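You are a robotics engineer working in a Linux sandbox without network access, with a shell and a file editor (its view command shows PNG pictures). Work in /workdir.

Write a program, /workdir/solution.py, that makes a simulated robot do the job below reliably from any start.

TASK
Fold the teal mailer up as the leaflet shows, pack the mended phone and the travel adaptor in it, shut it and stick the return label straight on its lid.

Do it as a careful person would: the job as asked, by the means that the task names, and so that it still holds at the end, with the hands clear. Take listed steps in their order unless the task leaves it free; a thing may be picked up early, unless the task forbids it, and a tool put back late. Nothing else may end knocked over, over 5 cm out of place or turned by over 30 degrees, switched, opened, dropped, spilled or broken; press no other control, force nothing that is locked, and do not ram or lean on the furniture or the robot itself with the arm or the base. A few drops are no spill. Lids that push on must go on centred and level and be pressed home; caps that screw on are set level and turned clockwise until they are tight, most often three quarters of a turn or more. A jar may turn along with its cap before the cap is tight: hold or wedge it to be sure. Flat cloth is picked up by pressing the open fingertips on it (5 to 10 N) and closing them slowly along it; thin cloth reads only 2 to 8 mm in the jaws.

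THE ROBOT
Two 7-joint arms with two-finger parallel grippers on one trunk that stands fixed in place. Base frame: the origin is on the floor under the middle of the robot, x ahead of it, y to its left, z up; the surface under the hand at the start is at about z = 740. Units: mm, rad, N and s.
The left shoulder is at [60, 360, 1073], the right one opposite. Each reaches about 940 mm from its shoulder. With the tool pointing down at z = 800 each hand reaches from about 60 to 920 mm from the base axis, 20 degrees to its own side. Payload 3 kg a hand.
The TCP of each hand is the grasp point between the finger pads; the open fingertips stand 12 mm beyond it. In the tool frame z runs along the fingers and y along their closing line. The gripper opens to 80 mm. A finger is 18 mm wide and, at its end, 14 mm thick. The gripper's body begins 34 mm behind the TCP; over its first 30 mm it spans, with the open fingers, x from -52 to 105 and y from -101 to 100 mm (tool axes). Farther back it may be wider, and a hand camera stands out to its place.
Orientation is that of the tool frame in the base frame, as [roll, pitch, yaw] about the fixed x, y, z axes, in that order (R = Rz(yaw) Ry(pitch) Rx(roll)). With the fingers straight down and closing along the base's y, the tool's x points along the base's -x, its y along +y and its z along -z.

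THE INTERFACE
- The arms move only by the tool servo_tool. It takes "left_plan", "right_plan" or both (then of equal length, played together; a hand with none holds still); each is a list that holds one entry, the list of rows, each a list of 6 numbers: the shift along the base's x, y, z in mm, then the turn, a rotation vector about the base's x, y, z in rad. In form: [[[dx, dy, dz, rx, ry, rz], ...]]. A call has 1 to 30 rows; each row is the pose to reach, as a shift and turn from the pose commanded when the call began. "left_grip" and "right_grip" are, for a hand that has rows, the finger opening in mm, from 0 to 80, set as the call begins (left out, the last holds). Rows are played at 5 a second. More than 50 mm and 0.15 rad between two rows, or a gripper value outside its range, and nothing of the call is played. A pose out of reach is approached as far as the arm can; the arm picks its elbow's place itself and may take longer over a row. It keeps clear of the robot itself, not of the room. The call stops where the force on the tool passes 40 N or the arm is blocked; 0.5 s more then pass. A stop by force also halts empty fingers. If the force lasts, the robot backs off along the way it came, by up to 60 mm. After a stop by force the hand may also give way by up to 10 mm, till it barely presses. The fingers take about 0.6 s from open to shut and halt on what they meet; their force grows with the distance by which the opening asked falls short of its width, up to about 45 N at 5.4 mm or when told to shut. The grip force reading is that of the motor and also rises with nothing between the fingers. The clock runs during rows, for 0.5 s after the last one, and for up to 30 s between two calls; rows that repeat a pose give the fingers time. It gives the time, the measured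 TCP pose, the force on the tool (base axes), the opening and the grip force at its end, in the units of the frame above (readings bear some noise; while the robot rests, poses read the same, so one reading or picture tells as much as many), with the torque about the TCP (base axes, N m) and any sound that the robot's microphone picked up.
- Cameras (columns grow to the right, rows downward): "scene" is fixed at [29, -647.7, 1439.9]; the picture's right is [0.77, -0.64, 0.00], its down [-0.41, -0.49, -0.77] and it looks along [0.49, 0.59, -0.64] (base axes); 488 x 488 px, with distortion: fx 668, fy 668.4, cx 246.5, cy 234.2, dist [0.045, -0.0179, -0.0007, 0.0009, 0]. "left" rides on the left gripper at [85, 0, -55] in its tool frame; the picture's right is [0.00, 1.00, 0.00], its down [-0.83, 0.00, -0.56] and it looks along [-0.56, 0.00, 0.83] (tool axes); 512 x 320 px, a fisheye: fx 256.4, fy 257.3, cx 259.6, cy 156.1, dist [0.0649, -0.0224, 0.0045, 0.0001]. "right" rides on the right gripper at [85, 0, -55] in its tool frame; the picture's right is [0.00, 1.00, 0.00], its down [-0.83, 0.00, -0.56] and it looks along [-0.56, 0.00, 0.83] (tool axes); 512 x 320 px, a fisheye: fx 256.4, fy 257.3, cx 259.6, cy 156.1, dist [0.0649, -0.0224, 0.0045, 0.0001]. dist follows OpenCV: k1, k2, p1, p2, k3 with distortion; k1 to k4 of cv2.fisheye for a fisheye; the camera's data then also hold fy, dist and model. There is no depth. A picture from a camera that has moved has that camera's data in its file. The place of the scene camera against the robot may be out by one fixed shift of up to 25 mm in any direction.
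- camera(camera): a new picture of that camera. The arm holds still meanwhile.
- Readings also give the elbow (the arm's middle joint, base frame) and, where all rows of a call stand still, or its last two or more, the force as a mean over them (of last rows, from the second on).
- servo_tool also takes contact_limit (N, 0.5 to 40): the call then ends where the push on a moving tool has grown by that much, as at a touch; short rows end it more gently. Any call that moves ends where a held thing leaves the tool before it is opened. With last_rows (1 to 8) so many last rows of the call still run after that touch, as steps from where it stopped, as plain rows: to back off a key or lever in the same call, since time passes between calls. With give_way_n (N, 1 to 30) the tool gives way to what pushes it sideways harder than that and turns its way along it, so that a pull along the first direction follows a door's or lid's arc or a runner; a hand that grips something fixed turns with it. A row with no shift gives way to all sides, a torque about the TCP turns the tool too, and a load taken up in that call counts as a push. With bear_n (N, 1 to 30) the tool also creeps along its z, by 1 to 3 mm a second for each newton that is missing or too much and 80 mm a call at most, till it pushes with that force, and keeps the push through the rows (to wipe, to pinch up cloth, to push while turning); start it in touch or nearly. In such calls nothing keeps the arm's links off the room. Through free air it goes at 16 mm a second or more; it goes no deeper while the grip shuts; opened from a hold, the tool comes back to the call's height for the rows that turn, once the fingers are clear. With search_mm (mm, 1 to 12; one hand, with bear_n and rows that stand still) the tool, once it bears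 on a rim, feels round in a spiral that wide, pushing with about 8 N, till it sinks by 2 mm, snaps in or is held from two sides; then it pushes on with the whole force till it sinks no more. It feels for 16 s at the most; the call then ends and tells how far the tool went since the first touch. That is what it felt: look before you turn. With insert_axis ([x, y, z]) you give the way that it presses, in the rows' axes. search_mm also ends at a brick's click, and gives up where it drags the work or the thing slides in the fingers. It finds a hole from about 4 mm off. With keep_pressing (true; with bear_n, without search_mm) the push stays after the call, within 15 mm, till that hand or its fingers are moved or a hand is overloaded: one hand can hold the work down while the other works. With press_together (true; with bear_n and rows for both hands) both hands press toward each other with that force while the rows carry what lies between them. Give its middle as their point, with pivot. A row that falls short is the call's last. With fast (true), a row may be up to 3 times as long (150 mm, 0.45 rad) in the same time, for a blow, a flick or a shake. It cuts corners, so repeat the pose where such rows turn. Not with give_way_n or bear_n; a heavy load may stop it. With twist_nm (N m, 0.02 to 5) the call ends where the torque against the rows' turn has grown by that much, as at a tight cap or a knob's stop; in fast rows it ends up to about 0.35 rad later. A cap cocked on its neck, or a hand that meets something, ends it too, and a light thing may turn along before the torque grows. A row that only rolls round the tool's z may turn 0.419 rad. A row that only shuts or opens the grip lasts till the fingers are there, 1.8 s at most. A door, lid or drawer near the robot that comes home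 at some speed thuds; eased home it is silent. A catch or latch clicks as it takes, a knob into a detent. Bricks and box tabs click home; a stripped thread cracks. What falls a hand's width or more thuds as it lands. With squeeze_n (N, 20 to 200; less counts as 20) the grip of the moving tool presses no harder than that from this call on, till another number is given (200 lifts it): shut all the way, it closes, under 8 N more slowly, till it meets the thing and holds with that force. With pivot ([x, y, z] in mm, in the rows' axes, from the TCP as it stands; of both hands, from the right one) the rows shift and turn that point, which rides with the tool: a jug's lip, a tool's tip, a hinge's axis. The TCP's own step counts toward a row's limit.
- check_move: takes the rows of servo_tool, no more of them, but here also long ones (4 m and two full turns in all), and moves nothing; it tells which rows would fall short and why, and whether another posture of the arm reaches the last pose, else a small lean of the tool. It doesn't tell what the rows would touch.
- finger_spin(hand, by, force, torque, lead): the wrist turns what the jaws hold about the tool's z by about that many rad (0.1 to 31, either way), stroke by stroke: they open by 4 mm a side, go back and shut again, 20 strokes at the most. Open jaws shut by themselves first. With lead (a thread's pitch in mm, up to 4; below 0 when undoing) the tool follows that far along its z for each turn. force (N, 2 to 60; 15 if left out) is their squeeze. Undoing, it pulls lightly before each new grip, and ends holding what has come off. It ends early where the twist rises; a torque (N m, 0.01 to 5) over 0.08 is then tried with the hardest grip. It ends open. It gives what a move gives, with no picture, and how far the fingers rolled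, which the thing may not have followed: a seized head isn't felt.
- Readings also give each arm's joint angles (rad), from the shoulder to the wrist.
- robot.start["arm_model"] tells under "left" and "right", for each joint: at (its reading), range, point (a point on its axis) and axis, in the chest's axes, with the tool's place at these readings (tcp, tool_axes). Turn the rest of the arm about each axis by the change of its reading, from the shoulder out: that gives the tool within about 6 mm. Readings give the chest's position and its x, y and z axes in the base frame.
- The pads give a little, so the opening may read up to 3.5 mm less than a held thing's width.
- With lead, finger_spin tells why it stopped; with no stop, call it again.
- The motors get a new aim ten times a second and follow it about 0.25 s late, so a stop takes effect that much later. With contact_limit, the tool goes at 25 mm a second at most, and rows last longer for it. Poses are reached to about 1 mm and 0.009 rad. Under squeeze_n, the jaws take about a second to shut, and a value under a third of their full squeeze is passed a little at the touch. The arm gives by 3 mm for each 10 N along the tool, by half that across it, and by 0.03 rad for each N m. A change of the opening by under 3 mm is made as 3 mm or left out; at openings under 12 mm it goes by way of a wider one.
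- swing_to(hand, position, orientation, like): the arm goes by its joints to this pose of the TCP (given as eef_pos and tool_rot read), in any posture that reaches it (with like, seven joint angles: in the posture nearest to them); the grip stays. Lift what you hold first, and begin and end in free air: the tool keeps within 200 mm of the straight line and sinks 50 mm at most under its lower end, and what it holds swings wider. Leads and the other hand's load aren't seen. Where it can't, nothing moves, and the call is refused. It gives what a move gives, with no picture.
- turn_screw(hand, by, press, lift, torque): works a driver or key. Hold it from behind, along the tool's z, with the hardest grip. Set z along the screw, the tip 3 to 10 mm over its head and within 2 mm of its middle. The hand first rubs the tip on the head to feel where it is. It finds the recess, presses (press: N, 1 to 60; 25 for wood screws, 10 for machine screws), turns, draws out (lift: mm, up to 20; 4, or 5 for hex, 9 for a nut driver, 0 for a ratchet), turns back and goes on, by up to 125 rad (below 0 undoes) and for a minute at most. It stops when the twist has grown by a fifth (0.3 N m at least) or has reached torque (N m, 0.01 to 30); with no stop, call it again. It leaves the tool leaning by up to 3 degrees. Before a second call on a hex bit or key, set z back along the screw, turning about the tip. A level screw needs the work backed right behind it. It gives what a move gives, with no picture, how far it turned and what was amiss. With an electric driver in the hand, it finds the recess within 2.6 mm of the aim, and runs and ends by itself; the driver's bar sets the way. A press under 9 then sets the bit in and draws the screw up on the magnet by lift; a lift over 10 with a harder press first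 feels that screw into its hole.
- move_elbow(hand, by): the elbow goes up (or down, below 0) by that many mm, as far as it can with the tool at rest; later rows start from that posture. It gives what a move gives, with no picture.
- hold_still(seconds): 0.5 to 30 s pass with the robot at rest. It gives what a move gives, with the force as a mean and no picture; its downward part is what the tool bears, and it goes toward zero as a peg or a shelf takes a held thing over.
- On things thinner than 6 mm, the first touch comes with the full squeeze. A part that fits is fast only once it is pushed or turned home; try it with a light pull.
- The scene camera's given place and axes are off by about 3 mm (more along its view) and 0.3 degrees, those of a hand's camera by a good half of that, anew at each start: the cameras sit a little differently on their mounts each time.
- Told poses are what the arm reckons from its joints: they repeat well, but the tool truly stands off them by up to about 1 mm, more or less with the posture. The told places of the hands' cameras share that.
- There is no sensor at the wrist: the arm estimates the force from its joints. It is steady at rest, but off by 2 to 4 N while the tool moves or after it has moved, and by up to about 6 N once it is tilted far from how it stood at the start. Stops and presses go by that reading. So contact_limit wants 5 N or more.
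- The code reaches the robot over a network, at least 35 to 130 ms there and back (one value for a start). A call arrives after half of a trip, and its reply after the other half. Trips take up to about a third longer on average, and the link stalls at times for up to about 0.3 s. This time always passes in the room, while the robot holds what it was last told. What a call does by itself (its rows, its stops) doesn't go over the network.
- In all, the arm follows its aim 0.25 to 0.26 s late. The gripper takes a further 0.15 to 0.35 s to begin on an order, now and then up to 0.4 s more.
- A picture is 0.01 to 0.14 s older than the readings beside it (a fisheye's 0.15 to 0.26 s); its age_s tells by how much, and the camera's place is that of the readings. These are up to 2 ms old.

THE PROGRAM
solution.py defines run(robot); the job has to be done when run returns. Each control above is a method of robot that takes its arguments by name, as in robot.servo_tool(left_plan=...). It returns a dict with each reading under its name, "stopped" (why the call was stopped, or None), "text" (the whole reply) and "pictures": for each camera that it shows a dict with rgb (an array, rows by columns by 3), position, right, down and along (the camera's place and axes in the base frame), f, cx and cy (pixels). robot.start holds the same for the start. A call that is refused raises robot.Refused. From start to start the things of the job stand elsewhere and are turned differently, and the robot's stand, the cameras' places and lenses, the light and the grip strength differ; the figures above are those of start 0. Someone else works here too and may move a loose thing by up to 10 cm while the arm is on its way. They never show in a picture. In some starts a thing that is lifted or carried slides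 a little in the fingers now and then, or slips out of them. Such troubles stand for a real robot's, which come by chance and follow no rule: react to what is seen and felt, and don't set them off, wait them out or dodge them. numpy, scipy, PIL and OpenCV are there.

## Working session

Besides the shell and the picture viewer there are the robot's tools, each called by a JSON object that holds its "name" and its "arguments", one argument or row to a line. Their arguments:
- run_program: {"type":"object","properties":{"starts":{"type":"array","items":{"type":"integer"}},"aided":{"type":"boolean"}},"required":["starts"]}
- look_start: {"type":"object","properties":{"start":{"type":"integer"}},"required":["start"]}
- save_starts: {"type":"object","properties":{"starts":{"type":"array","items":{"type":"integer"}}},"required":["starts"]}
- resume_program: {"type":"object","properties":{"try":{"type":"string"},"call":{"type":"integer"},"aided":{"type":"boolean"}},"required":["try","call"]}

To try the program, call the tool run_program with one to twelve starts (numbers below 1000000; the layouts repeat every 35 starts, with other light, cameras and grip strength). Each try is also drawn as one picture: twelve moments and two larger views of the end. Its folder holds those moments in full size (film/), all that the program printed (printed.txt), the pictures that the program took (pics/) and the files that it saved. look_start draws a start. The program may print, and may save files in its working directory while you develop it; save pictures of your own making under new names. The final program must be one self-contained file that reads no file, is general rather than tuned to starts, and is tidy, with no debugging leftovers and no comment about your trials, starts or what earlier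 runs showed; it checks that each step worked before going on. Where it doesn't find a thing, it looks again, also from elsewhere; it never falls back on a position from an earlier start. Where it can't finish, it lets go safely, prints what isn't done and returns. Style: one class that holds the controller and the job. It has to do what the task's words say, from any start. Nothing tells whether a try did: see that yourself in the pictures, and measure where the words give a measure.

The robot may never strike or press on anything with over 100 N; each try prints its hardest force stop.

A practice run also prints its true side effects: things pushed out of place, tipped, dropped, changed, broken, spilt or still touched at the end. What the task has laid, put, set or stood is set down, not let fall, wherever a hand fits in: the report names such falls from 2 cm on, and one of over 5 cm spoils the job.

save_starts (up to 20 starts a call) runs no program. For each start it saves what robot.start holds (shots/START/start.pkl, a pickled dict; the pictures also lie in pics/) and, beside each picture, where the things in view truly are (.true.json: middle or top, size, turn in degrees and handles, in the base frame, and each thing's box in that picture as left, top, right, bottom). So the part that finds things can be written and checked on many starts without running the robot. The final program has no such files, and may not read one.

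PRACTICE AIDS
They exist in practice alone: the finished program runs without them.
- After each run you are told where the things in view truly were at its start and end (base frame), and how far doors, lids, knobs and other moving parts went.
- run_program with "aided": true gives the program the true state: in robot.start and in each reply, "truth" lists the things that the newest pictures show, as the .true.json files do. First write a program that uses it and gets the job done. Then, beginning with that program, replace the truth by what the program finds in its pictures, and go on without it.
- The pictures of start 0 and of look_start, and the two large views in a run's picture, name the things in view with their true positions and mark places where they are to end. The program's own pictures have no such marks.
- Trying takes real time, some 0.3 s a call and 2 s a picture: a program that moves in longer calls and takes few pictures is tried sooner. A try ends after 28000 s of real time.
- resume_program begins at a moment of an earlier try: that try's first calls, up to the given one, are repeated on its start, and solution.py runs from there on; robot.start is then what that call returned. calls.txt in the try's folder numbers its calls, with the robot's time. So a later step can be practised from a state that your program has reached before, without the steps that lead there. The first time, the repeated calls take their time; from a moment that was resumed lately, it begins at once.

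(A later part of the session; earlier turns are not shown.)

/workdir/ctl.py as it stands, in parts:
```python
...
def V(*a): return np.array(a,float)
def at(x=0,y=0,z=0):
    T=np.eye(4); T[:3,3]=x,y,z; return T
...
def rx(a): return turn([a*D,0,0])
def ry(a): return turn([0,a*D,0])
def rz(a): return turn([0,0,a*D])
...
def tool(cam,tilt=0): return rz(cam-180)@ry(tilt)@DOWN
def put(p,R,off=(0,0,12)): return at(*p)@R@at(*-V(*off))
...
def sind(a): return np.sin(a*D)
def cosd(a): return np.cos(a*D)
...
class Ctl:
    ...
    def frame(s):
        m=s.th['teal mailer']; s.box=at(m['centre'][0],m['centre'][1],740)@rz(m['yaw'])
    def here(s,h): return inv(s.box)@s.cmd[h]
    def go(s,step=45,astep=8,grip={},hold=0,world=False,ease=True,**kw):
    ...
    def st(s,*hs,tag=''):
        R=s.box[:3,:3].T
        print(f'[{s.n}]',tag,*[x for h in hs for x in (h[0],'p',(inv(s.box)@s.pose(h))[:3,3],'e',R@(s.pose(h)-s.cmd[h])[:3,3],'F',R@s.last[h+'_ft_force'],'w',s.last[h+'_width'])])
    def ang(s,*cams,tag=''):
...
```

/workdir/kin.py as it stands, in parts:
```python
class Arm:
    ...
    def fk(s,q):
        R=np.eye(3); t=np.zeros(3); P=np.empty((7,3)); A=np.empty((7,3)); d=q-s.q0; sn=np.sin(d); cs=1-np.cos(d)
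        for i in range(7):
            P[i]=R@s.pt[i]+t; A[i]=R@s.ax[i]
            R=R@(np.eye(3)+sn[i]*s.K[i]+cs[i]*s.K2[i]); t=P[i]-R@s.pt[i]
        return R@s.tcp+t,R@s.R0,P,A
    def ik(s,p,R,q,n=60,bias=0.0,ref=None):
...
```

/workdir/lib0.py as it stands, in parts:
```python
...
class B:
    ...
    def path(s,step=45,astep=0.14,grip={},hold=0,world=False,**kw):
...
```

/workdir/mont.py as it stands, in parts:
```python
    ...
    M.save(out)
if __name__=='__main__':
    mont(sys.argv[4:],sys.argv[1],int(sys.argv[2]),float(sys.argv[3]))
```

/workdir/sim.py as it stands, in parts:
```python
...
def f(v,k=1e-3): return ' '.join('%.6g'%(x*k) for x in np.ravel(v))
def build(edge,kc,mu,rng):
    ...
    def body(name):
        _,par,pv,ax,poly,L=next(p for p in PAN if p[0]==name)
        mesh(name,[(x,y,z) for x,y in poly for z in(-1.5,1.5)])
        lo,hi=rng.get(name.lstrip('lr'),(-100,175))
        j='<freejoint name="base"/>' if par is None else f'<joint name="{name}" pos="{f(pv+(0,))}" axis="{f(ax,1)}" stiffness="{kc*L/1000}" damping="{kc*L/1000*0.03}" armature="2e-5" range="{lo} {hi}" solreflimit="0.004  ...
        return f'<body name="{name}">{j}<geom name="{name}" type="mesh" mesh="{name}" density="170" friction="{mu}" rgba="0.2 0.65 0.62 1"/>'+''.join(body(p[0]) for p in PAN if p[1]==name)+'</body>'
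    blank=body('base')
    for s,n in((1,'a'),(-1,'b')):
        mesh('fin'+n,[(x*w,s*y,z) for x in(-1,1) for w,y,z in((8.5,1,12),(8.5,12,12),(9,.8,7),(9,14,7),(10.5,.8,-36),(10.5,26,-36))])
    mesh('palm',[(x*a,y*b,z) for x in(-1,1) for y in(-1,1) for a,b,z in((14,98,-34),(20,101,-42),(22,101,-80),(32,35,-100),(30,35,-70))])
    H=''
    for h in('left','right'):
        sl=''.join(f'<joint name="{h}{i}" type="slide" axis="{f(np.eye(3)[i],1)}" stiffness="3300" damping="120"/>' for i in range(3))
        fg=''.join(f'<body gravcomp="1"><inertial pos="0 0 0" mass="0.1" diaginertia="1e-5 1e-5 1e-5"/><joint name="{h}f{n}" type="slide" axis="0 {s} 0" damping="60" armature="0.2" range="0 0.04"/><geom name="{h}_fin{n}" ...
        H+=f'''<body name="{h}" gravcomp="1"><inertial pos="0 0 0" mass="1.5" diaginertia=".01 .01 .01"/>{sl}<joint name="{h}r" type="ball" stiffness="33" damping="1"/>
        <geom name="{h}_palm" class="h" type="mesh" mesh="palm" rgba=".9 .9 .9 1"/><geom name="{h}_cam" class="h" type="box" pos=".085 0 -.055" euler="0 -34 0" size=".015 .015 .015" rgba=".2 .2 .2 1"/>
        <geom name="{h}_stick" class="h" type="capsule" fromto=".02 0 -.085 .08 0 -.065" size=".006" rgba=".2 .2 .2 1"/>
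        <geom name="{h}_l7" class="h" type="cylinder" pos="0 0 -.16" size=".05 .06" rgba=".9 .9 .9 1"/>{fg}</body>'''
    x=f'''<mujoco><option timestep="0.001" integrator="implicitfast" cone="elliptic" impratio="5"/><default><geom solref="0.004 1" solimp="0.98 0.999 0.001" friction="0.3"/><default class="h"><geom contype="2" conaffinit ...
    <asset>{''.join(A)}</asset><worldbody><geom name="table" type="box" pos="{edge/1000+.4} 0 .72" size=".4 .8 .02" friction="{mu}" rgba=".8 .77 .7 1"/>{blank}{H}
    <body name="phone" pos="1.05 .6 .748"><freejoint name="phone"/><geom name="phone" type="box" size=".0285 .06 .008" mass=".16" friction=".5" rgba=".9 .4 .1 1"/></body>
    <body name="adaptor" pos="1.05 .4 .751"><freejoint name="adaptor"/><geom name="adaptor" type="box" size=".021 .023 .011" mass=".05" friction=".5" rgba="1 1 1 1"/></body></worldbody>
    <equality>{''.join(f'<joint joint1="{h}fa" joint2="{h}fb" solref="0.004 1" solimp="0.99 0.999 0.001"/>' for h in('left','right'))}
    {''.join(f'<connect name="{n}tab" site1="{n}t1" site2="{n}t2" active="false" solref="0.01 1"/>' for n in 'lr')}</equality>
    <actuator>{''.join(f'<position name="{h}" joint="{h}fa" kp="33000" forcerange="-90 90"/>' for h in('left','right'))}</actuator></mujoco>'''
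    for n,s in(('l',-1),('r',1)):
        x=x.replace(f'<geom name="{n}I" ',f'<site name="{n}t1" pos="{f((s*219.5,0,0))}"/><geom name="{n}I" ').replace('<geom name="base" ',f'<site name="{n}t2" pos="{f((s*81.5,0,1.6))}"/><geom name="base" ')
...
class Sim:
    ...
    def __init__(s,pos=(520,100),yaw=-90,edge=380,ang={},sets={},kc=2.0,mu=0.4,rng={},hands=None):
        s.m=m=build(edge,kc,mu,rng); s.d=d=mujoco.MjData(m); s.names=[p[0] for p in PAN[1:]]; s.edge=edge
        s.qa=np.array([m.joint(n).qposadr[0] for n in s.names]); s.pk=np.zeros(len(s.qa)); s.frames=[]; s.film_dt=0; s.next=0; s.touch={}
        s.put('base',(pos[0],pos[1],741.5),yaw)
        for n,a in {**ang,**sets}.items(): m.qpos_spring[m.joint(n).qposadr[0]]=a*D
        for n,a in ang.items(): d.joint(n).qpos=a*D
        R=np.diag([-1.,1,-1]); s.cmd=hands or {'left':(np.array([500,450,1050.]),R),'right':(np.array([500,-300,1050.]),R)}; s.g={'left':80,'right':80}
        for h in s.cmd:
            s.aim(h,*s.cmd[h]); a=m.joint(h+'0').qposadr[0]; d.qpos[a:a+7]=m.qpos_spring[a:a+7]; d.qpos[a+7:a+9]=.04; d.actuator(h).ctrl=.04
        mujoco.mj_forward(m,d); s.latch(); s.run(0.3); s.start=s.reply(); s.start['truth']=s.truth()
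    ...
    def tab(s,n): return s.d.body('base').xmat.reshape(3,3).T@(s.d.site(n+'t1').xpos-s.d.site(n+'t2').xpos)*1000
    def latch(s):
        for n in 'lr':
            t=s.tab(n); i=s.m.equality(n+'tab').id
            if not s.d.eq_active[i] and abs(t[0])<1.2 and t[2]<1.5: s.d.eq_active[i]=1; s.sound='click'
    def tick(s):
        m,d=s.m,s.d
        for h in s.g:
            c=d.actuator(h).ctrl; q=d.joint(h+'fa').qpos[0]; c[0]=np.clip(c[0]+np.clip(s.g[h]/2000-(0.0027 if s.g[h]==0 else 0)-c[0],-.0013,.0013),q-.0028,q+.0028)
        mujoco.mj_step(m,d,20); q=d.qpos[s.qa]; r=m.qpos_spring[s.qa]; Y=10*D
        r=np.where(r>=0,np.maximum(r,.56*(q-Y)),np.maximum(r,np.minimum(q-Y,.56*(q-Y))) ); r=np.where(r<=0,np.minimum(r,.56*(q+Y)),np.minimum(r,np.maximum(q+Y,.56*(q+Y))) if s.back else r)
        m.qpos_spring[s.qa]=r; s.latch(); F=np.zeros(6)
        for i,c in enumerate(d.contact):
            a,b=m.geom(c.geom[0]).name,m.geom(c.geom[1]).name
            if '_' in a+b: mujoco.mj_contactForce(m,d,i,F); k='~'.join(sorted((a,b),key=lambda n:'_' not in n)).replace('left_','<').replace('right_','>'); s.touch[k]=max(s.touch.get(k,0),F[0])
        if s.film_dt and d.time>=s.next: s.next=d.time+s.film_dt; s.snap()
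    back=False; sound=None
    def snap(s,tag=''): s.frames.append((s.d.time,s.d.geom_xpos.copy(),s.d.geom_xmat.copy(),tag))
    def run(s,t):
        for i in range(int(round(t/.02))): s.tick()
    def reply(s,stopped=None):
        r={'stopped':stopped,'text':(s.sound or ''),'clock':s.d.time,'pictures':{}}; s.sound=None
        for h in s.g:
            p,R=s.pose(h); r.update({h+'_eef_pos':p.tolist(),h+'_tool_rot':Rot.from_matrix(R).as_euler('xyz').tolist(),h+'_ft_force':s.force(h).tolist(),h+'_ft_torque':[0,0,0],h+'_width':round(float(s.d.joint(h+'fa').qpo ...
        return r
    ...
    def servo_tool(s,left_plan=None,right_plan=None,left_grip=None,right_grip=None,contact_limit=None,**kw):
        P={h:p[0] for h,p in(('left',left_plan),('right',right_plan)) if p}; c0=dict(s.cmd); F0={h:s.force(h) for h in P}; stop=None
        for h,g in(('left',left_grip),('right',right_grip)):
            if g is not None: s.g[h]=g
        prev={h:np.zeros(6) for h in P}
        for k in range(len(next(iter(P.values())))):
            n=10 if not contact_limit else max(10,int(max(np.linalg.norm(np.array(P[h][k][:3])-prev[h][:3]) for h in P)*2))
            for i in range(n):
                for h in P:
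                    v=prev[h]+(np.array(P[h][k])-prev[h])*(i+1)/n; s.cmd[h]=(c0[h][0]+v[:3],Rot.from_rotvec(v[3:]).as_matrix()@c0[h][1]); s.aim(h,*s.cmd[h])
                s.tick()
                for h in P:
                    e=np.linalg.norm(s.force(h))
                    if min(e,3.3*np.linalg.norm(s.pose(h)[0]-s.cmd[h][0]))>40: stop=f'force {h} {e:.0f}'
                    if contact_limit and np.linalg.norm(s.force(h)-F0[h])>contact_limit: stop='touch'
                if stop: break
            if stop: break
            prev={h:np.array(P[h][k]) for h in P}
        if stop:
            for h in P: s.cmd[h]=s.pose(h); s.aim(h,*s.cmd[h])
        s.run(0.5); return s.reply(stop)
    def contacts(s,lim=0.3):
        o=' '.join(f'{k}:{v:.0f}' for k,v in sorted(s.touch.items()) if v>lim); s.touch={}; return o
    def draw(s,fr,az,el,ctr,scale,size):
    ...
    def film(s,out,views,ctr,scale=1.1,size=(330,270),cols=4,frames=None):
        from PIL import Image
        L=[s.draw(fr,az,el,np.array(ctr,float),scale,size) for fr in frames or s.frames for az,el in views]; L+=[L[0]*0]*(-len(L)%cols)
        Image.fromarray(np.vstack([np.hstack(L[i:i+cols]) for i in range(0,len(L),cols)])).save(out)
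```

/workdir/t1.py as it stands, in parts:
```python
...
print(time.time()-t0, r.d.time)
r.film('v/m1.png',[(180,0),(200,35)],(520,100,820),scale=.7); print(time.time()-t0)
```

```bash
cd /workdir; cat >> sim.py <<'E'
_ns={'np':np,'Rot':Rot}; exec(open('/workdir/kin.py').read(),_ns); Arm=_ns['Arm']
START=pickle.load(open('/workdir/shots/7/start.pkl','rb'))
def segd(a,b,c,d):
    t=np.linspace(0,1,7)[:,None]; P=a+(b-a)*t; v=d-c; u=np.clip((P-c)@v/max(v@v,1e-9),0,1)[:,None]; return np.linalg.norm(P-c-u*v,axis=1).min()
def caps(arm,q):
    p,R,P,A=arm.fk(q); near=lambda i,x:P[i]+A[i]*((x-P[i])@A[i])
    sh=near(0,P[1]); sh=near(1,sh); el=near(3,near(2,P[3])); w=near(4,P[5]); w=near(5,w); j7=near(6,w); z=R[:,2]
    return [(sh,el,65),(el,w,55),(w,j7,55),(j7-z*30,p-z*110,48),(p-z*62-R[:,1]*78,p-z*62+R[:,1]*78,28),(p-z*60,p-z*55+R[:,0]*85,20),(p-z*40,p,14)]
class Arms:
    """follows commanded poses with both arms; notes the worst margins"""
    def __init__(s,start=START):
        s.a={h:Arm(start,h) for h in('left','right')}; s.q={h:np.array(start[h+'_joint angles']) for h in s.a}; s.clear()
    def clear(s): s.w={'left':(9,0,0),'right':(9,0,0),'gap':999,'body':999,'table':999}
    def step(s,cmd,edge=380):
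        for h,a in s.a.items():
            s.q[h],e=a.ik(*cmd[h],s.q[h],n=13,bias=0.03); m=np.minimum(s.q[h]-a.lo,a.hi-s.q[h]); w=s.w[h]
            s.w[h]=(m.min(),m.argmin()+1,max(e*400,w[2])) if m.min()<w[0] else (w[0],w[1],max(e*400,w[2]))
        C={h:caps(a,s.q[h]) for h,a in s.a.items()}; V=lambda *a:np.array(a,float)
        s.w['gap']=min(s.w['gap'],min(segd(a,b,c,d)-r-t for a,b,r in C['left'] for c,d,t in C['right']))
        body=[(V(60,y,740),V(60,y,1073),75) for y in(-360,360)]+[(V(-100,0,700),V(-100,0,1500),60)]
        s.w['body']=min(s.w['body'],min(segd(a,b,c,d)-r-t for h in C for a,b,r in C[h][2:] for c,d,t in body))
        s.w['table']=min([s.w['table']]+[p[2]-r-740 for h in C for a,b,r in C[h][1:3] for p in(a,b)])
    def report(s):
        w=s.w; s.clear(); return ' '.join(f"{h[0]}:j{w[h][1]} {w[h][0]:.2f}"+(f" MISS {w[h][2]:.0f}" if w[h][2]>2 else '') for h in s.a)+f" gap {w['gap']:.0f} body {w['body']:.0f} tab {w['table']:.0f}"
E
python3 - <<'E'
s=open('/workdir/sim.py').read()
s=s.replace("R=np.diag([-1.,1,-1]); s.cmd=hands or {'left':(np.array([500,450,1050.]),R),'right':(np.array([500,-300,1050.]),R)};","s.arms=Arms(); s.cmd={h:s.arms.a[h].fk(s.arms.q[h])[:2] for h in('left','right')};")
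s=s.replace("            if stop: break\n            prev=","            if stop: break\n            s.arms.step(s.cmd)\n            prev=")
s=s.replace("s.touch={}; return o","s.touch={}; return o+' | '+s.arms.report()")
open('/workdir/sim.py','w').write(s)
E
cat > e2.py <<'E'
def run(robot):
    b=Ctl(robot); b.box=at(475,145,740)@rz(88)
    RL=rx(-20)@ry(-10)@tool(90); UO=(9,0,12)
    H=lambda z:put((70,60,z),RH,(-9,0,12)); RH=tool(200,45)
    b.go(left=H(150),grip={'left':0,'right':0}); b.go(left=H(9)); b.go(left=H(-3),step=2); b.st('left')
    b.go(right=put((-40,195,120),RL,UO))
    b.go(right=put((-40,195,12),RL,UO))
    Q=lambda a:put((-40,114.5+80*cosd(a)-1.5*sind(a),1.5+80*sind(a)+1.5*cosd(a)),RL,UO)
    a0=0
    for a in(-15,-30,-45,-60,-72):
        b.go(right=[Q(x) for x in np.arange(a0,a-1,-3)],step=5,hold=1); b.st('right',tag=a); b.ang('right'); a0=a
    b.go(right=[Q(x) for x in np.arange(a0,-14,5)],step=8,hold=1); b.ang('right')
E
cat > loc.py <<'E'
import sys,time; from sim import *
def local(f,fn='run',**kw):
    g={}; exec(open('ctl.py').read()+open(f).read(),g); r=Sim(**kw)
    try: g[fn](r)
    except g['Halt'] as e: print('HALT',e,r.contacts()); r.snap('halt')
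    return r
E
python3 -c "
from loc import *
r=local('e2.py',pos=(475,145),yaw=88,edge=398)"; cat ctl.py e2.py > solution.py
```

```text
[3]  l p [72.  60.7 17.5] e [ 0.  -0.   5.6] F [ 0.1 -0.2 18.5] w -2.9
[6] -15 r p [-42.1 187.7  -3.3] e [-0.  -0.   0.2] F [-0.1 -0.   0.8] w -2.9
[7]  L=-16 | base [ 0.1 -0.1  1.7] yaw 88.1 tilt 0 | <fina~B:5 <finb~B:4 <finb~base:3 >finb~L:1 | l:j4 0.20 r:j7 0.02 MISS 35 gap 34 body 149 tab 103
[8] -30 r p [-42.2 180.2 -22.5] e [-0.1  0.1  0.5] F [-0.3  0.4  1.7] w -2.9
[9]  L=-34 | base [ 0.4 -0.4  1.7] yaw 88.3 tilt 0 | <fina~B:5 <finb~B:4 <finb~base:5 >finb~L:2 | l:j4 0.41 r:j7 0.33 gap 29 body 171 tab 100
[10] -45 r p [-42.2 168.1 -39.3] e [-0.1  0.4  0.6] F [-0.5  1.2  1.9] w -2.9
[11]  L=-51 | base [ 1.2 -1.4  1.7] yaw 89.0 tilt 0 | <fina~B:5 <finb~B:5 <finb~base:5 >finb~L:3 | l:j4 0.41 r:j6 0.38 gap 25 body 178 tab 79
[12] -60 r p [-42.3 152.  -52.3] e [-0.2  0.6  0.5] F [-0.6  2.   1.9] w -2.9
[13]  L=-66 | base [ 2.7 -3.3  1.6] yaw 90.3 tilt 0 | <fina~B:5 <finb~B:5 <finb~base:5 >finb~L:4 | l:j4 0.41 r:j6 0.36 gap 23 body 182 tab 62
[14] -72 r p [-42.3 137.  -59.5] e [-0.2  0.7  0.4] F [-0.7  2.4  1.6] w -2.9
[15]  L=-76 | base [ 5.  -6.   1.7] yaw 92.2 tilt 0 | <fina~B:5 <finb~B:4 <finb~base:5 >finb~L:4 | l:j4 0.41 r:j6 0.36 gap 22 body 182 tab 53
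[17]  L=-39 | base [ 5.5 -6.5  1.6] yaw 92.6 tilt 0 | <fina~B:5 <finb~B:4 <finb~base:4 >finb~L:3 | l:j4 0.41 r:j6 0.36 gap 22 body 164 tab 55
```

{"name": "resume_program", "arguments": {
  "try": "026_start7",
  "call": 6,
  "aided": true
}}

```text
start 7: the program ran to its end; ended at 37 s after 17 calls; force stops 0; side effects: ret box is still touched; ret box back is still touched; picture: runs/028_start7/film.png
truly, at the start (base frame, mm): teal mailer middle [679.0, 139.0, 741.0], turned 77.0 degrees; mended phone middle [676.0, 495.0, 748.0], turned 45.0 degrees; teal mailer inside top [675.0, 140.0, 743.0], turned 77.0 degrees; travel adaptor middle [489.0, 369.0, 751.0], turned 130.0 degrees; return label middle [573.0, -215.0, 815.0], turned -112.0 degrees; label feeder middle [621.0, -234.0, 777.0], turned -112.0 degrees; teal mailer left inner wall middle [636.0, -45.0, 741.0], turned to -0.0 degrees (shut 90.0, open 0.0); teal mailer left wall top middle [644.0, -12.0, 741.0], turned to -0.0 degrees (shut 90.0, open 0.0); teal mailer left outer wall middle [651.0, 22.0, 741.0], turned to -0.0 degrees (shut 90.0, open 0.0); teal mailer left back ear middle [575.0, 53.0, 741.0], turned to 0.0 degrees (shut 90.0, open 0.0); teal mailer left front ear middle [734.0, 16.0, 741.0], turned to -0.0 degrees (shut 90.0, open 0.0); teal mailer left lid wing middle [496.0, 79.0, 741.0], turned to 0.0 degrees (shut 90.0, open 0.0); teal mailer tuck flap middle [443.0, 194.0, 741.0], turned to -0.0 degrees (shut 90.0, open 0.0); teal mailer right lid wing middle [541.0, 274.0, 741.0], turned to 0.0 degrees (shut 90.0, open 0.0); teal mailer back wall middle [598.0, 158.0, 741.0], turned to -0.0 degrees (shut 90.0, open 0.0); teal mailer front wall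 middle [759.0, 120.0, 741.0], turned to 0.0 degrees (shut 90.0, open 0.0)
truly, at the end (base frame, mm): teal mailer middle [481.0, 150.0, 742.0], turned 92.0 degrees; mended phone middle [676.0, 495.0, 748.0], turned 45.0 degrees; travel adaptor middle [440.0, 396.0, 751.0], turned 115.0 degrees; return label middle [573.0, -215.0, 815.0], turned -112.0 degrees; teal mailer right back ear middle [396.0, 256.0, 742.0], turned to 0.7 degrees (shut 90.0, open 0.0); teal mailer lid middle [328.0, 146.0, 709.0], turned to -40.1 degrees (shut 90.0, open 0.0); teal mailer back wall middle [398.0, 148.0, 741.0], turned to -0.0 degrees (shut 90.0, open 0.0); teal mailer right outer wall middle [477.0, 270.0, 742.0], turned to 0.0 degrees (shut 90.0, open 0.0); teal mailer left lid wing middle [331.0, 46.0, 709.0], turned to 0.0 degrees (shut 90.0, open 0.0); teal mailer tuck flap middle [269.0, 145.0, 659.0], turned to 0.0 degrees (shut 90.0, open 0.0); teal mailer right wall top middle [477.0, 305.0, 742.0], turned to 0.0 degrees (shut 90.0, open 0.0); teal mailer right lid wing middle [325.0, 246.0, 709.0], turned to 0.0 degrees (shut 90.0, open 0.0); teal mailer right inner wall middle [476.0, 339.0, 742.0], turned to 0.0 degrees (shut 90.0, open 0.0); teal mailer left back ear middle [402.0, 41.0, 742.0], turned to 0.1 degrees (shut 90.0, open 0.0); teal mailer right front ear middle [559.0, 260.0, 742.0], turned to 0.0 degrees (shut 90.0, open 0.0); teal mailer front wall middle [563.0, 152.0, 742.0], turned to 0.1 degrees (shut 90.0, open 0.0)
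truly, parts that move: teal mailer left inner wall turns from 90 (shut) to 0 (open) degrees: -0 at the start, -0 to -0 on the way, -0 at the end; teal mailer left wall top turns from 90 (shut) to 0 (open) degrees: -0 at the start, -0 to -0 on the way, 0 at the end; teal mailer left outer wall turns from 90 (shut) to 0 (open) degrees: -0 at the start, -0 to -0 on the way, -0 at the end; teal mailer left back ear turns from 90 (shut) to 0 (open) degrees: 0 at the start, 0 to 0.1 on the way, 0.1 at the end; teal mailer left front ear turns from 90 (shut) to 0 (open) degrees: -0 at the start, -0 to -0 on the way, -0 at the end; teal mailer left lid wing turns from 90 (shut) to 0 (open) degrees: 0 at the start, 0 to 0 on the way, 0 at the end; teal mailer tuck flap turns from 90 (shut) to 0 (open) degrees: -0 at the start, -0 to -0 on the way, 0 at the end; teal mailer right lid wing turns from 90 (shut) to 0 (open) degrees: 0 at the start, 0 to 0 on the way, 0 at the end
[3]  l p [71.6 59.1 17.9] e [-0.4 -1.6  6.1] F [-1.7  0.1 18.4] w 0.0
[6] -15 r p [-42.  187.8  -2.3] e [0.1 0.1 1.3] F [ 0.1 -1.2  2. ] w 0.0
[7]  L=-15 | base [-0.  0.  2.] yaw 88.0 tilt 0
[8] -30 r p [-41.8 180.2 -21.9] e [0.3 0.  1.1] F [-1.1 -0.7  2.2] w 0.0
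[9]  L=-33 | base [-0.  0.  2.] yaw 88.0 tilt 0
[10] -45 r p [-42.2 167.8 -38.3] e [-0.1  0.1  1.5] F [-1.  -0.8  5.3] w 0.0
[11]  L=-52 | base [-0.  0.  2.] yaw 88.0 tilt 0
[12] -60 r p [-41.7 152.3 -52. ] e [0.3 1.  0.8] F [-0.6  1.2  3.3] w 0.0
[13]  L=-69 | base [-0.  0.  2.] yaw 88.0 tilt 0
[14] -72 r p [-42.7 138.2 -56.7] e [-0.7  2.   3.2] F [-5.7  6.1  6.9] w 0.0
[15]  L=-75 | base [ 5.2 -5.8  2. ] yaw 92.0 tilt 0
[17]  L=-40 | base [ 5.2 -5.8  2. ] yaw 92.0 tilt 0
```

```bash
cd /workdir; sed -i 's/damping="60" armature="0.2" range="0 0.04"/damping="60" armature="0.2" range="0 0.04" solreflimit="0.004 1" solimplimit="0.99 0.999 0.001"/' sim.py; python3 -c "
from sim import *
a=Arms()
for h in a.a: print(h,a.a[h].lo.round(2),a.a[h].hi.round(2),a.q[h])"
```

```text
left [-2.86 -1.73 -2.86  0.1  -2.86 -0.58 -3.65] [2.86 1.73 2.86 3.04 2.86 3.12 2.08] [ 0.049 -0.623  0.012  2.695  0.007  1.07   0.054]
right [-2.86 -1.73 -2.86  0.1  -2.86 -0.58 -3.65] [2.86 1.73 2.86 3.04 2.86 3.12 2.08] [ 0.363  0.209  0.082  2.053 -0.023  0.88   0.457]
```

```bash
cd /workdir; cat > t2.py <<'E'
from sim import *; from ctl import *
import sys
def wallgrip(a,x=-65,r=44,lean=15):
    return at(0,-51.5,1.5)@rx(90-a)@at(x,0,r)@ry(-lean)@tool(180)
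def trial(aF,aB,ear=85,hold90=True,show=None,verbose=True):
    r=Sim(pos=(520,150),ang=dict(F=aF,B=aB,rfe=ear,rbe=ear,L=-45,K=30)); b=Ctl(r); b.frame()
    A=(lambda t:b.ang(tag=t)) if verbose else (lambda t:0)
    R=lambda t:ry(t)@tool(-90)
    O=lambda x,z,t,w=80:put((x,0,z),R(t),(0,-w/2,12))
    b.go(left=wallgrip(aF,r=130),right=O(250,100,40),grip={'left':30}); b.go(left=wallgrip(aF)); b.go(grip={'left':0},hold=4); A('grip')
    up=at(-222,0,0)@ry(-6)@at(222,0,0)
    b.go(left=up@wallgrip(aF-5),right=O(240,10,40),step=20); A('tilt')
    b.go(right=O(195,8,40),step=15); b.go(left=at(0,0,-2)@wallgrip(90 if hold90 else aF),step=8,astep=4); A('under')
    arc=lambda a,q=105:O(88.3+q*cosd(a),1.5+q*sind(a),40)
    b.go(right=[arc(a) for a in range(10,91,10)],step=15); A('lift')
    b.go(right=[arc(80),arc(65),arc(55,125),arc(50,160),O(230,60,52),O(230,27,52)],step=25); A('free')
    b.go(right=[O(125,27,52),O(100,33,52),O(90,38,45)],step=12); A('push')
    for w,z,t in((66,42,35),(55,42,25),(45,36,12),(32,27,4),(20,24,0),(0,24,0)):
        b.go(right=O(90,z,t,max(w,10)),grip={'right':w},step=6,astep=4,hold=1); A(f'w{w}')
    b.go(hold=3,right=b.here('right')); print(aF,aB,ear,'tab',r.tab('r'),end=' '); b.ang(tag='end')
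    if show: r.film('v/m1.png',[show],(520,80,820),scale=.85,cols=4)
if __name__=='__main__': trial(76,76,show=(170,12))
E
python3 t2.py
```

```text
[4] grip B=74 F=76 L=-47 rbe=85 rfe=85 K=30 | base [ 0.  -0.1  1.6] yaw -90.0 tilt 0 | <pada~F:11 <padb~F:11 | l:j4 0.11 r:j4 0.71 gap 205 body 119 tab 183
[6] tilt B=74 F=70 lbe=2 lfe=-3 lI=6 lO=3 lT=8 L=-47 rbe=85 rfe=85 rI=-3 rO=-20 rT=-5 K=30 | base [ 5.4 -6.9 43.2] yaw -94.1 tilt 17 | <pada~F:48 <padb~F:59 >fina~rI:2 | l:j4 0.43 r:j4 0.73 gap 209 body 202 tab 148
[9] under B=72 F=90 lbe=4 lfe=-5 lO=3 lT=8 L=-47 rbe=85 rfe=85 rO=-16 K=30 | base [ 5.2  0.  29.4] yaw -90.1 tilt 12 | <fina~F:19 <pada~F:56 <padb~F:57 <palm~F:55 >fina~rI:2 >fina~rO:4 >fina~rT:2 >finb~rI:4 >palm~rI:0 | l:j4 0.43 r:j4 0.84 gap 175 body 202 tab 146
[11] lift B=73 F=90 lbe=3 lfe=-4 lO=3 lT=7 L=-47 rbe=87 rfe=89 rI=6 rO=82 rT=11 K=30 | base [ 5.  -0.2 27.9] yaw -90.1 tilt 11 | <pada~F:53 <padb~F:43 <palm~F:49 >finb~rI:4 >finb~rO:5 >finb~rT:2 >padb~rI:7 >padb~rO:12 >padb~rT:9 >palm~rI:8 | l:j4 0.54 r:j4 0.86 gap 74 body 246 tab 160
[13] free B=74 F=89 lbe=3 lfe=-4 lI=2 lO=3 lT=5 L=-47 rbe=85 rfe=85 rO=18 rT=2 K=30 | base [ 7.9 -0.1 26.2] yaw -90.1 tilt 10 | <fina~F:14 <pada~F:53 <padb~F:50 <palm~F:48 >pada~rI:2 >padb~rO:2 >palm~rI:1 | l:j4 0.53 r:j4 0.77 gap 92 body 244 tab 138
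[15] push B=74 F=88 L=-47 rbe=85 rfe=87 rI=40 rO=65 rT=25 K=30 | base [-2.3  0.3 12.4] yaw -89.0 tilt 3 | <pada~F:48 <padb~F:52 <palm~F:40 >fina~rI:17 >pada~rI:3 >padb~rO:42 >palm~rI:5 | l:j4 0.53 r:j4 0.82 gap 87 body 242 tab 138
[17] w66 B=74 F=89 L=-47 rbe=85 rfe=87 rI=52 rO=56 rT=34 K=30 | base [-4.3  1.  15.5] yaw -88.9 tilt 4 | <pada~F:52 <padb~F:52 <palm~F:33 >fina~rI:20 >padb~rO:31 >palm~rI:15 | l:j4 0.52 r:j6 0.91 gap 69 body 242 tab 173
[19] w55 B=74 F=88 L=-47 rbe=85 rfe=87 rI=90 rO=60 rT=2 K=30 | base [-4.6  0.6 13.8] yaw -89.2 tilt 4 | <pada~F:63 <padb~F:54 <palm~F:35 >fina~rI:35 >finb~rO:13 >finb~rT:12 >padb~rO:44 >palm~rI:34 | l:j4 0.52 r:j6 0.91 gap 54 body 241 tab 189
[21] w45 B=74 F=86 L=-47 rbe=85 rfe=87 rI=90 rO=71 rT=6 K=30 | base [-1.9 -0.2  8.8] yaw -89.7 tilt 4 | <pada~F:46 <padb~F:54 <palm~F:34 >fina~rI:45 >finb~rO:31 >finb~rT:17 >padb~rO:27 >palm~rI:14 | l:j4 0.52 r:j6 0.95 gap 36 body 241 tab 189
[23] w32 B=74 F=86 L=-47 rbe=85 rfe=87 rI=90 rO=70 rT=16 K=30 | base [-2.8 -0.2  5.7] yaw -89.9 tilt 4 | <pada~F:36 <padb~F:41 <palm~F:33 >fina~rI:41 >finb~rO:26 >finb~rT:20 >palm~rI:9 | l:j4 0.52 r:j2 1.02 gap 27 body 240 tab 189
[25] w20 B=74 F=87 L=-47 rbe=87 rfe=87 rI=90 rO=69 rT=22 K=30 | base [-2.3  0.3  5.7] yaw -89.9 tilt 3 | <pada~F:25 <padb~F:23 <palm~F:11 >fina~rI:24 >finb~rO:12 >finb~rT:14 >palm~rI:6 | l:j4 0.52 r:j2 1.00 gap 27 body 240 tab 188
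[27] w0 B=75 F=87 L=-47 rbe=82 rfe=87 rI=89 rO=67 rT=23 K=30 | base [-0.4  0.4  5.5] yaw -90.0 tilt 3 | <pada~F:28 <padb~F:20 >fina~rI:24 >finb~rO:9 >finb~rT:15 >palm~rI:13 | l:j4 0.52 r:j2 1.00 gap 32 body 240 tab 188
76 76 85 tab [-29.7  -0.   63.9] [29] end B=76 F=87 L=-47 rbe=82 rfe=87 rI=89 rO=67 rT=24 K=30 | base [-0.8  0.5  5.5] yaw -90.0 tilt 3 | <pada~F:28 <padb~F:20 >fina~rI:25 >finb~rO:8 >finb~rT:15 >palm~rI:11 | l:j4 0.52 r:j2 1.00 gap 32 body 239 tab 188
```

View /workdir/v/m1.png

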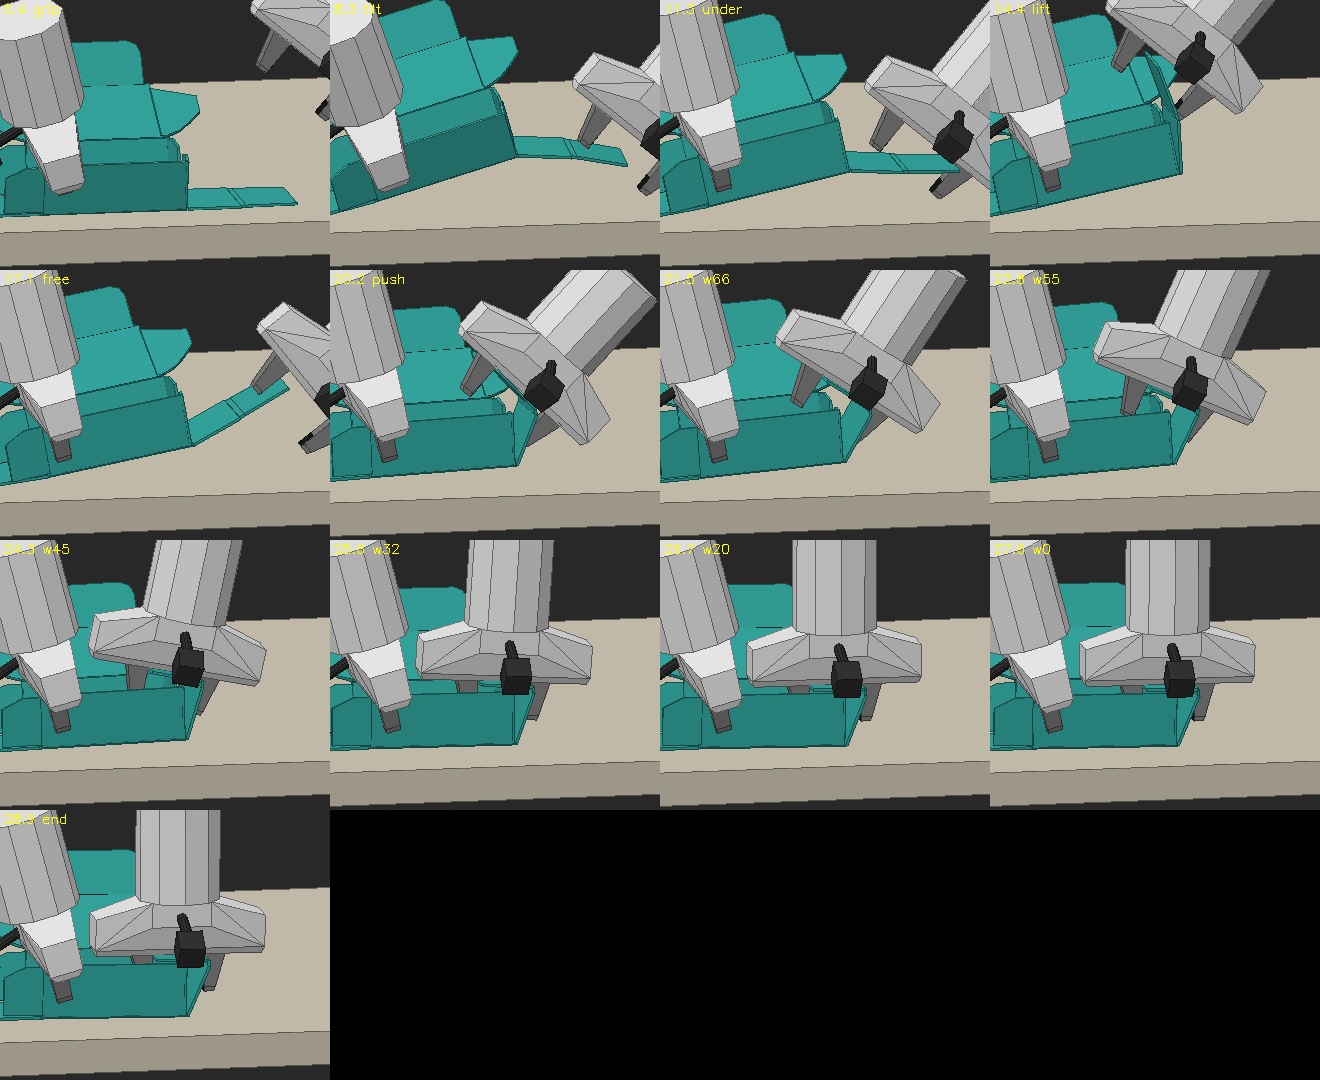

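```bash
cd /workdir; python3 - <<'E'
s=open('sim.py').read()
s=s.replace('''        return f'<body name="{name}">{j}<geom name="{name}" type="mesh" mesh="{name}" density''','''        P=np.array(poly); lo,hi=P.min(0),P.max(0); g=f'type="box" pos="{f(np.r_[(lo+hi)/2,0])}" size="{f(np.r_[(hi-lo)/2,1.5])}"' if len(P)==4 and name[1:]!='I' else f'type="mesh" mesh="{name}"'
        return f'<body name="{name}">{j}<geom name="{name}" {g} density''')
s=s.replace('impratio="5"/>','impratio="10"><flag multiccd="enable"/></option>')
s=s.replace('friction="1.0" rgba=".1 .1 .1 1"','friction="1.0" condim="4" solref="0.008 1" rgba=".1 .1 .1 1"')
open('sim.py','w').write(s)
E
cat > /tmp/a.py <<'E'
import sys; sys.path.insert(0,'/workdir')
from t2 import *
r=Sim(pos=(520,150),ang=dict(F=76,B=76,L=-45)); b=Ctl(r); b.frame()
b.go(left=wallgrip(76,r=130),grip={'left':30}); b.go(left=wallgrip(76)); b.go(grip={'left':0},hold=4); b.st('left'); b.ang()
b.go(grip={'left':0},hold=8); b.st('left'); b.ang()
b.go(left=at(-222,0,0)@ry(-6)@at(222,0,0)@wallgrip(71),step=20); b.ang();b.go(grip={'left':0},hold=8); b.ang()
E
python3 /tmp/a.py
```

```text
[3]  l p [-65.  -62.1  44.2] e [ 0.  0. -0.] F [ 0.   0.1 -0. ] w 2.3
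[4]  B=74 F=76 L=-47 | base [0.  0.  1.5] yaw -90.0 tilt 0 | <pada~F:11 <padb~F:11 | l:j4 0.11 r:j4 0.98 gap 229 body 119 tab 183
[5]  l p [-65.  -62.1  44.2] e [0. 0. 0.] F [0.  0.1 0. ] w 2.3
[6]  B=74 F=76 L=-47 | base [0.  0.  1.5] yaw -90.0 tilt 0 | <pada~F:11 <padb~F:11 | l:j4 0.48 r:j4 0.98 gap 228 body 226 tab 183
[8]  B=74 F=69 L=-47 | base [-1.6 -0.  21.7] yaw -89.9 tilt 6 | <pada~F:12 <padb~F:12 | l:j4 0.43 r:j4 0.98 gap 237 body 202 tab 186
[10]  B=74 F=68 L=-47 | base [-2.4  0.3 20.4] yaw -89.6 tilt 5 | <pada~F:12 <padb~F:12 | l:j4 0.43 r:j4 0.98 gap 245 body 202 tab 187
```

```bash
cd /workdir; python3 - <<'E'
s=open('sim.py').read()
s=s.replace("s.latch(); F=np.zeros(6)","s.latch(); F=np.zeros(6); now={}")
s=s.replace("s.touch[k]=max(s.touch.get(k,0),F[0])","now[k]=now.get(k,0)+F[0]\n        for k,v in now.items(): s.touch[k]=max(s.touch.get(k,0),v)")
s=s.replace("if v>lim);","if v>lim and k not in s.mute);").replace("    back=False;","    mute=(); back=False;")
open('sim.py','w').write(s)
s=open('t2.py').read()
s=s.replace("b=Ctl(r); b.frame()\n","b=Ctl(r); b.frame(); r.mute=('<pada~F','<padb~F')\n")
open('t2.py','w').write(s)
E
python3 t2.py | cut -c1-260
```

```text
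[4] grip B=74 F=76 L=-47 rbe=85 rfe=85 K=30 | base [0.  0.  1.5] yaw -90.0 tilt 0 |  | l:j4 0.11 r:j4 0.71 gap 205 body 119 tab 183
[6] tilt B=74 F=69 L=-47 rbe=85 rfe=85 K=30 | base [-1.9  0.1 21.3] yaw -89.8 tilt 6 |  | l:j4 0.43 r:j4 0.73 gap 209 body 202 tab 148
[9] under B=74 F=90 L=-47 rbe=85 rfe=85 rI=5 rO=8 rT=5 K=30 | base [-1.2  0.7  1.5] yaw -89.5 tilt 0 | >finb~rI:1 | l:j4 0.43 r:j4 0.84 gap 175 body 202 tab 146
[11] lift B=74 F=90 L=-47 rbe=85 rfe=88 rI=24 rO=67 rT=29 K=30 | base [-1.1  0.6  1.5] yaw -89.6 tilt 0 | >finb~rI:1 >padb~rI:1 | l:j4 0.54 r:j4 0.86 gap 74 body 246 tab 160
[13] free B=74 F=90 L=-47 rbe=85 rfe=85 rI=8 rO=31 rT=11 K=30 | base [-0.9  0.5  1.5] yaw -89.7 tilt 0 | >finb~rI:1 >padb~rI:1 | l:j4 0.53 r:j4 0.77 gap 92 body 244 tab 138Traceback (most recent call last):
  File "/workdir/t2.py", line 22, in <module>
    if __name__=='__main__': trial(76,76,show=(170,12))
                             ~~~~~^^^^^^^^^^^^^^^^^^^^^
  File "/workdir/t2.py", line 17, in trial
    b.go(right=[O(125,27,52),O(100,33,52),O(90,38,45)],step=12); A('push')
    ~~~~^^^^^^^^^^^^^^^^^^^^^^^^^^^^^^^^^^^^^^^^^^^^^^^^^^^^^^^
  File "/workdir/ctl.py", line 60, in go
    if short or 'contact_limit' not in kw: raise Halt(s.last['stopped'])
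                                           ^^^^^^^^^^^^^^^^^^^^^^^^^^^^^
ctl.Halt: force right 49
```

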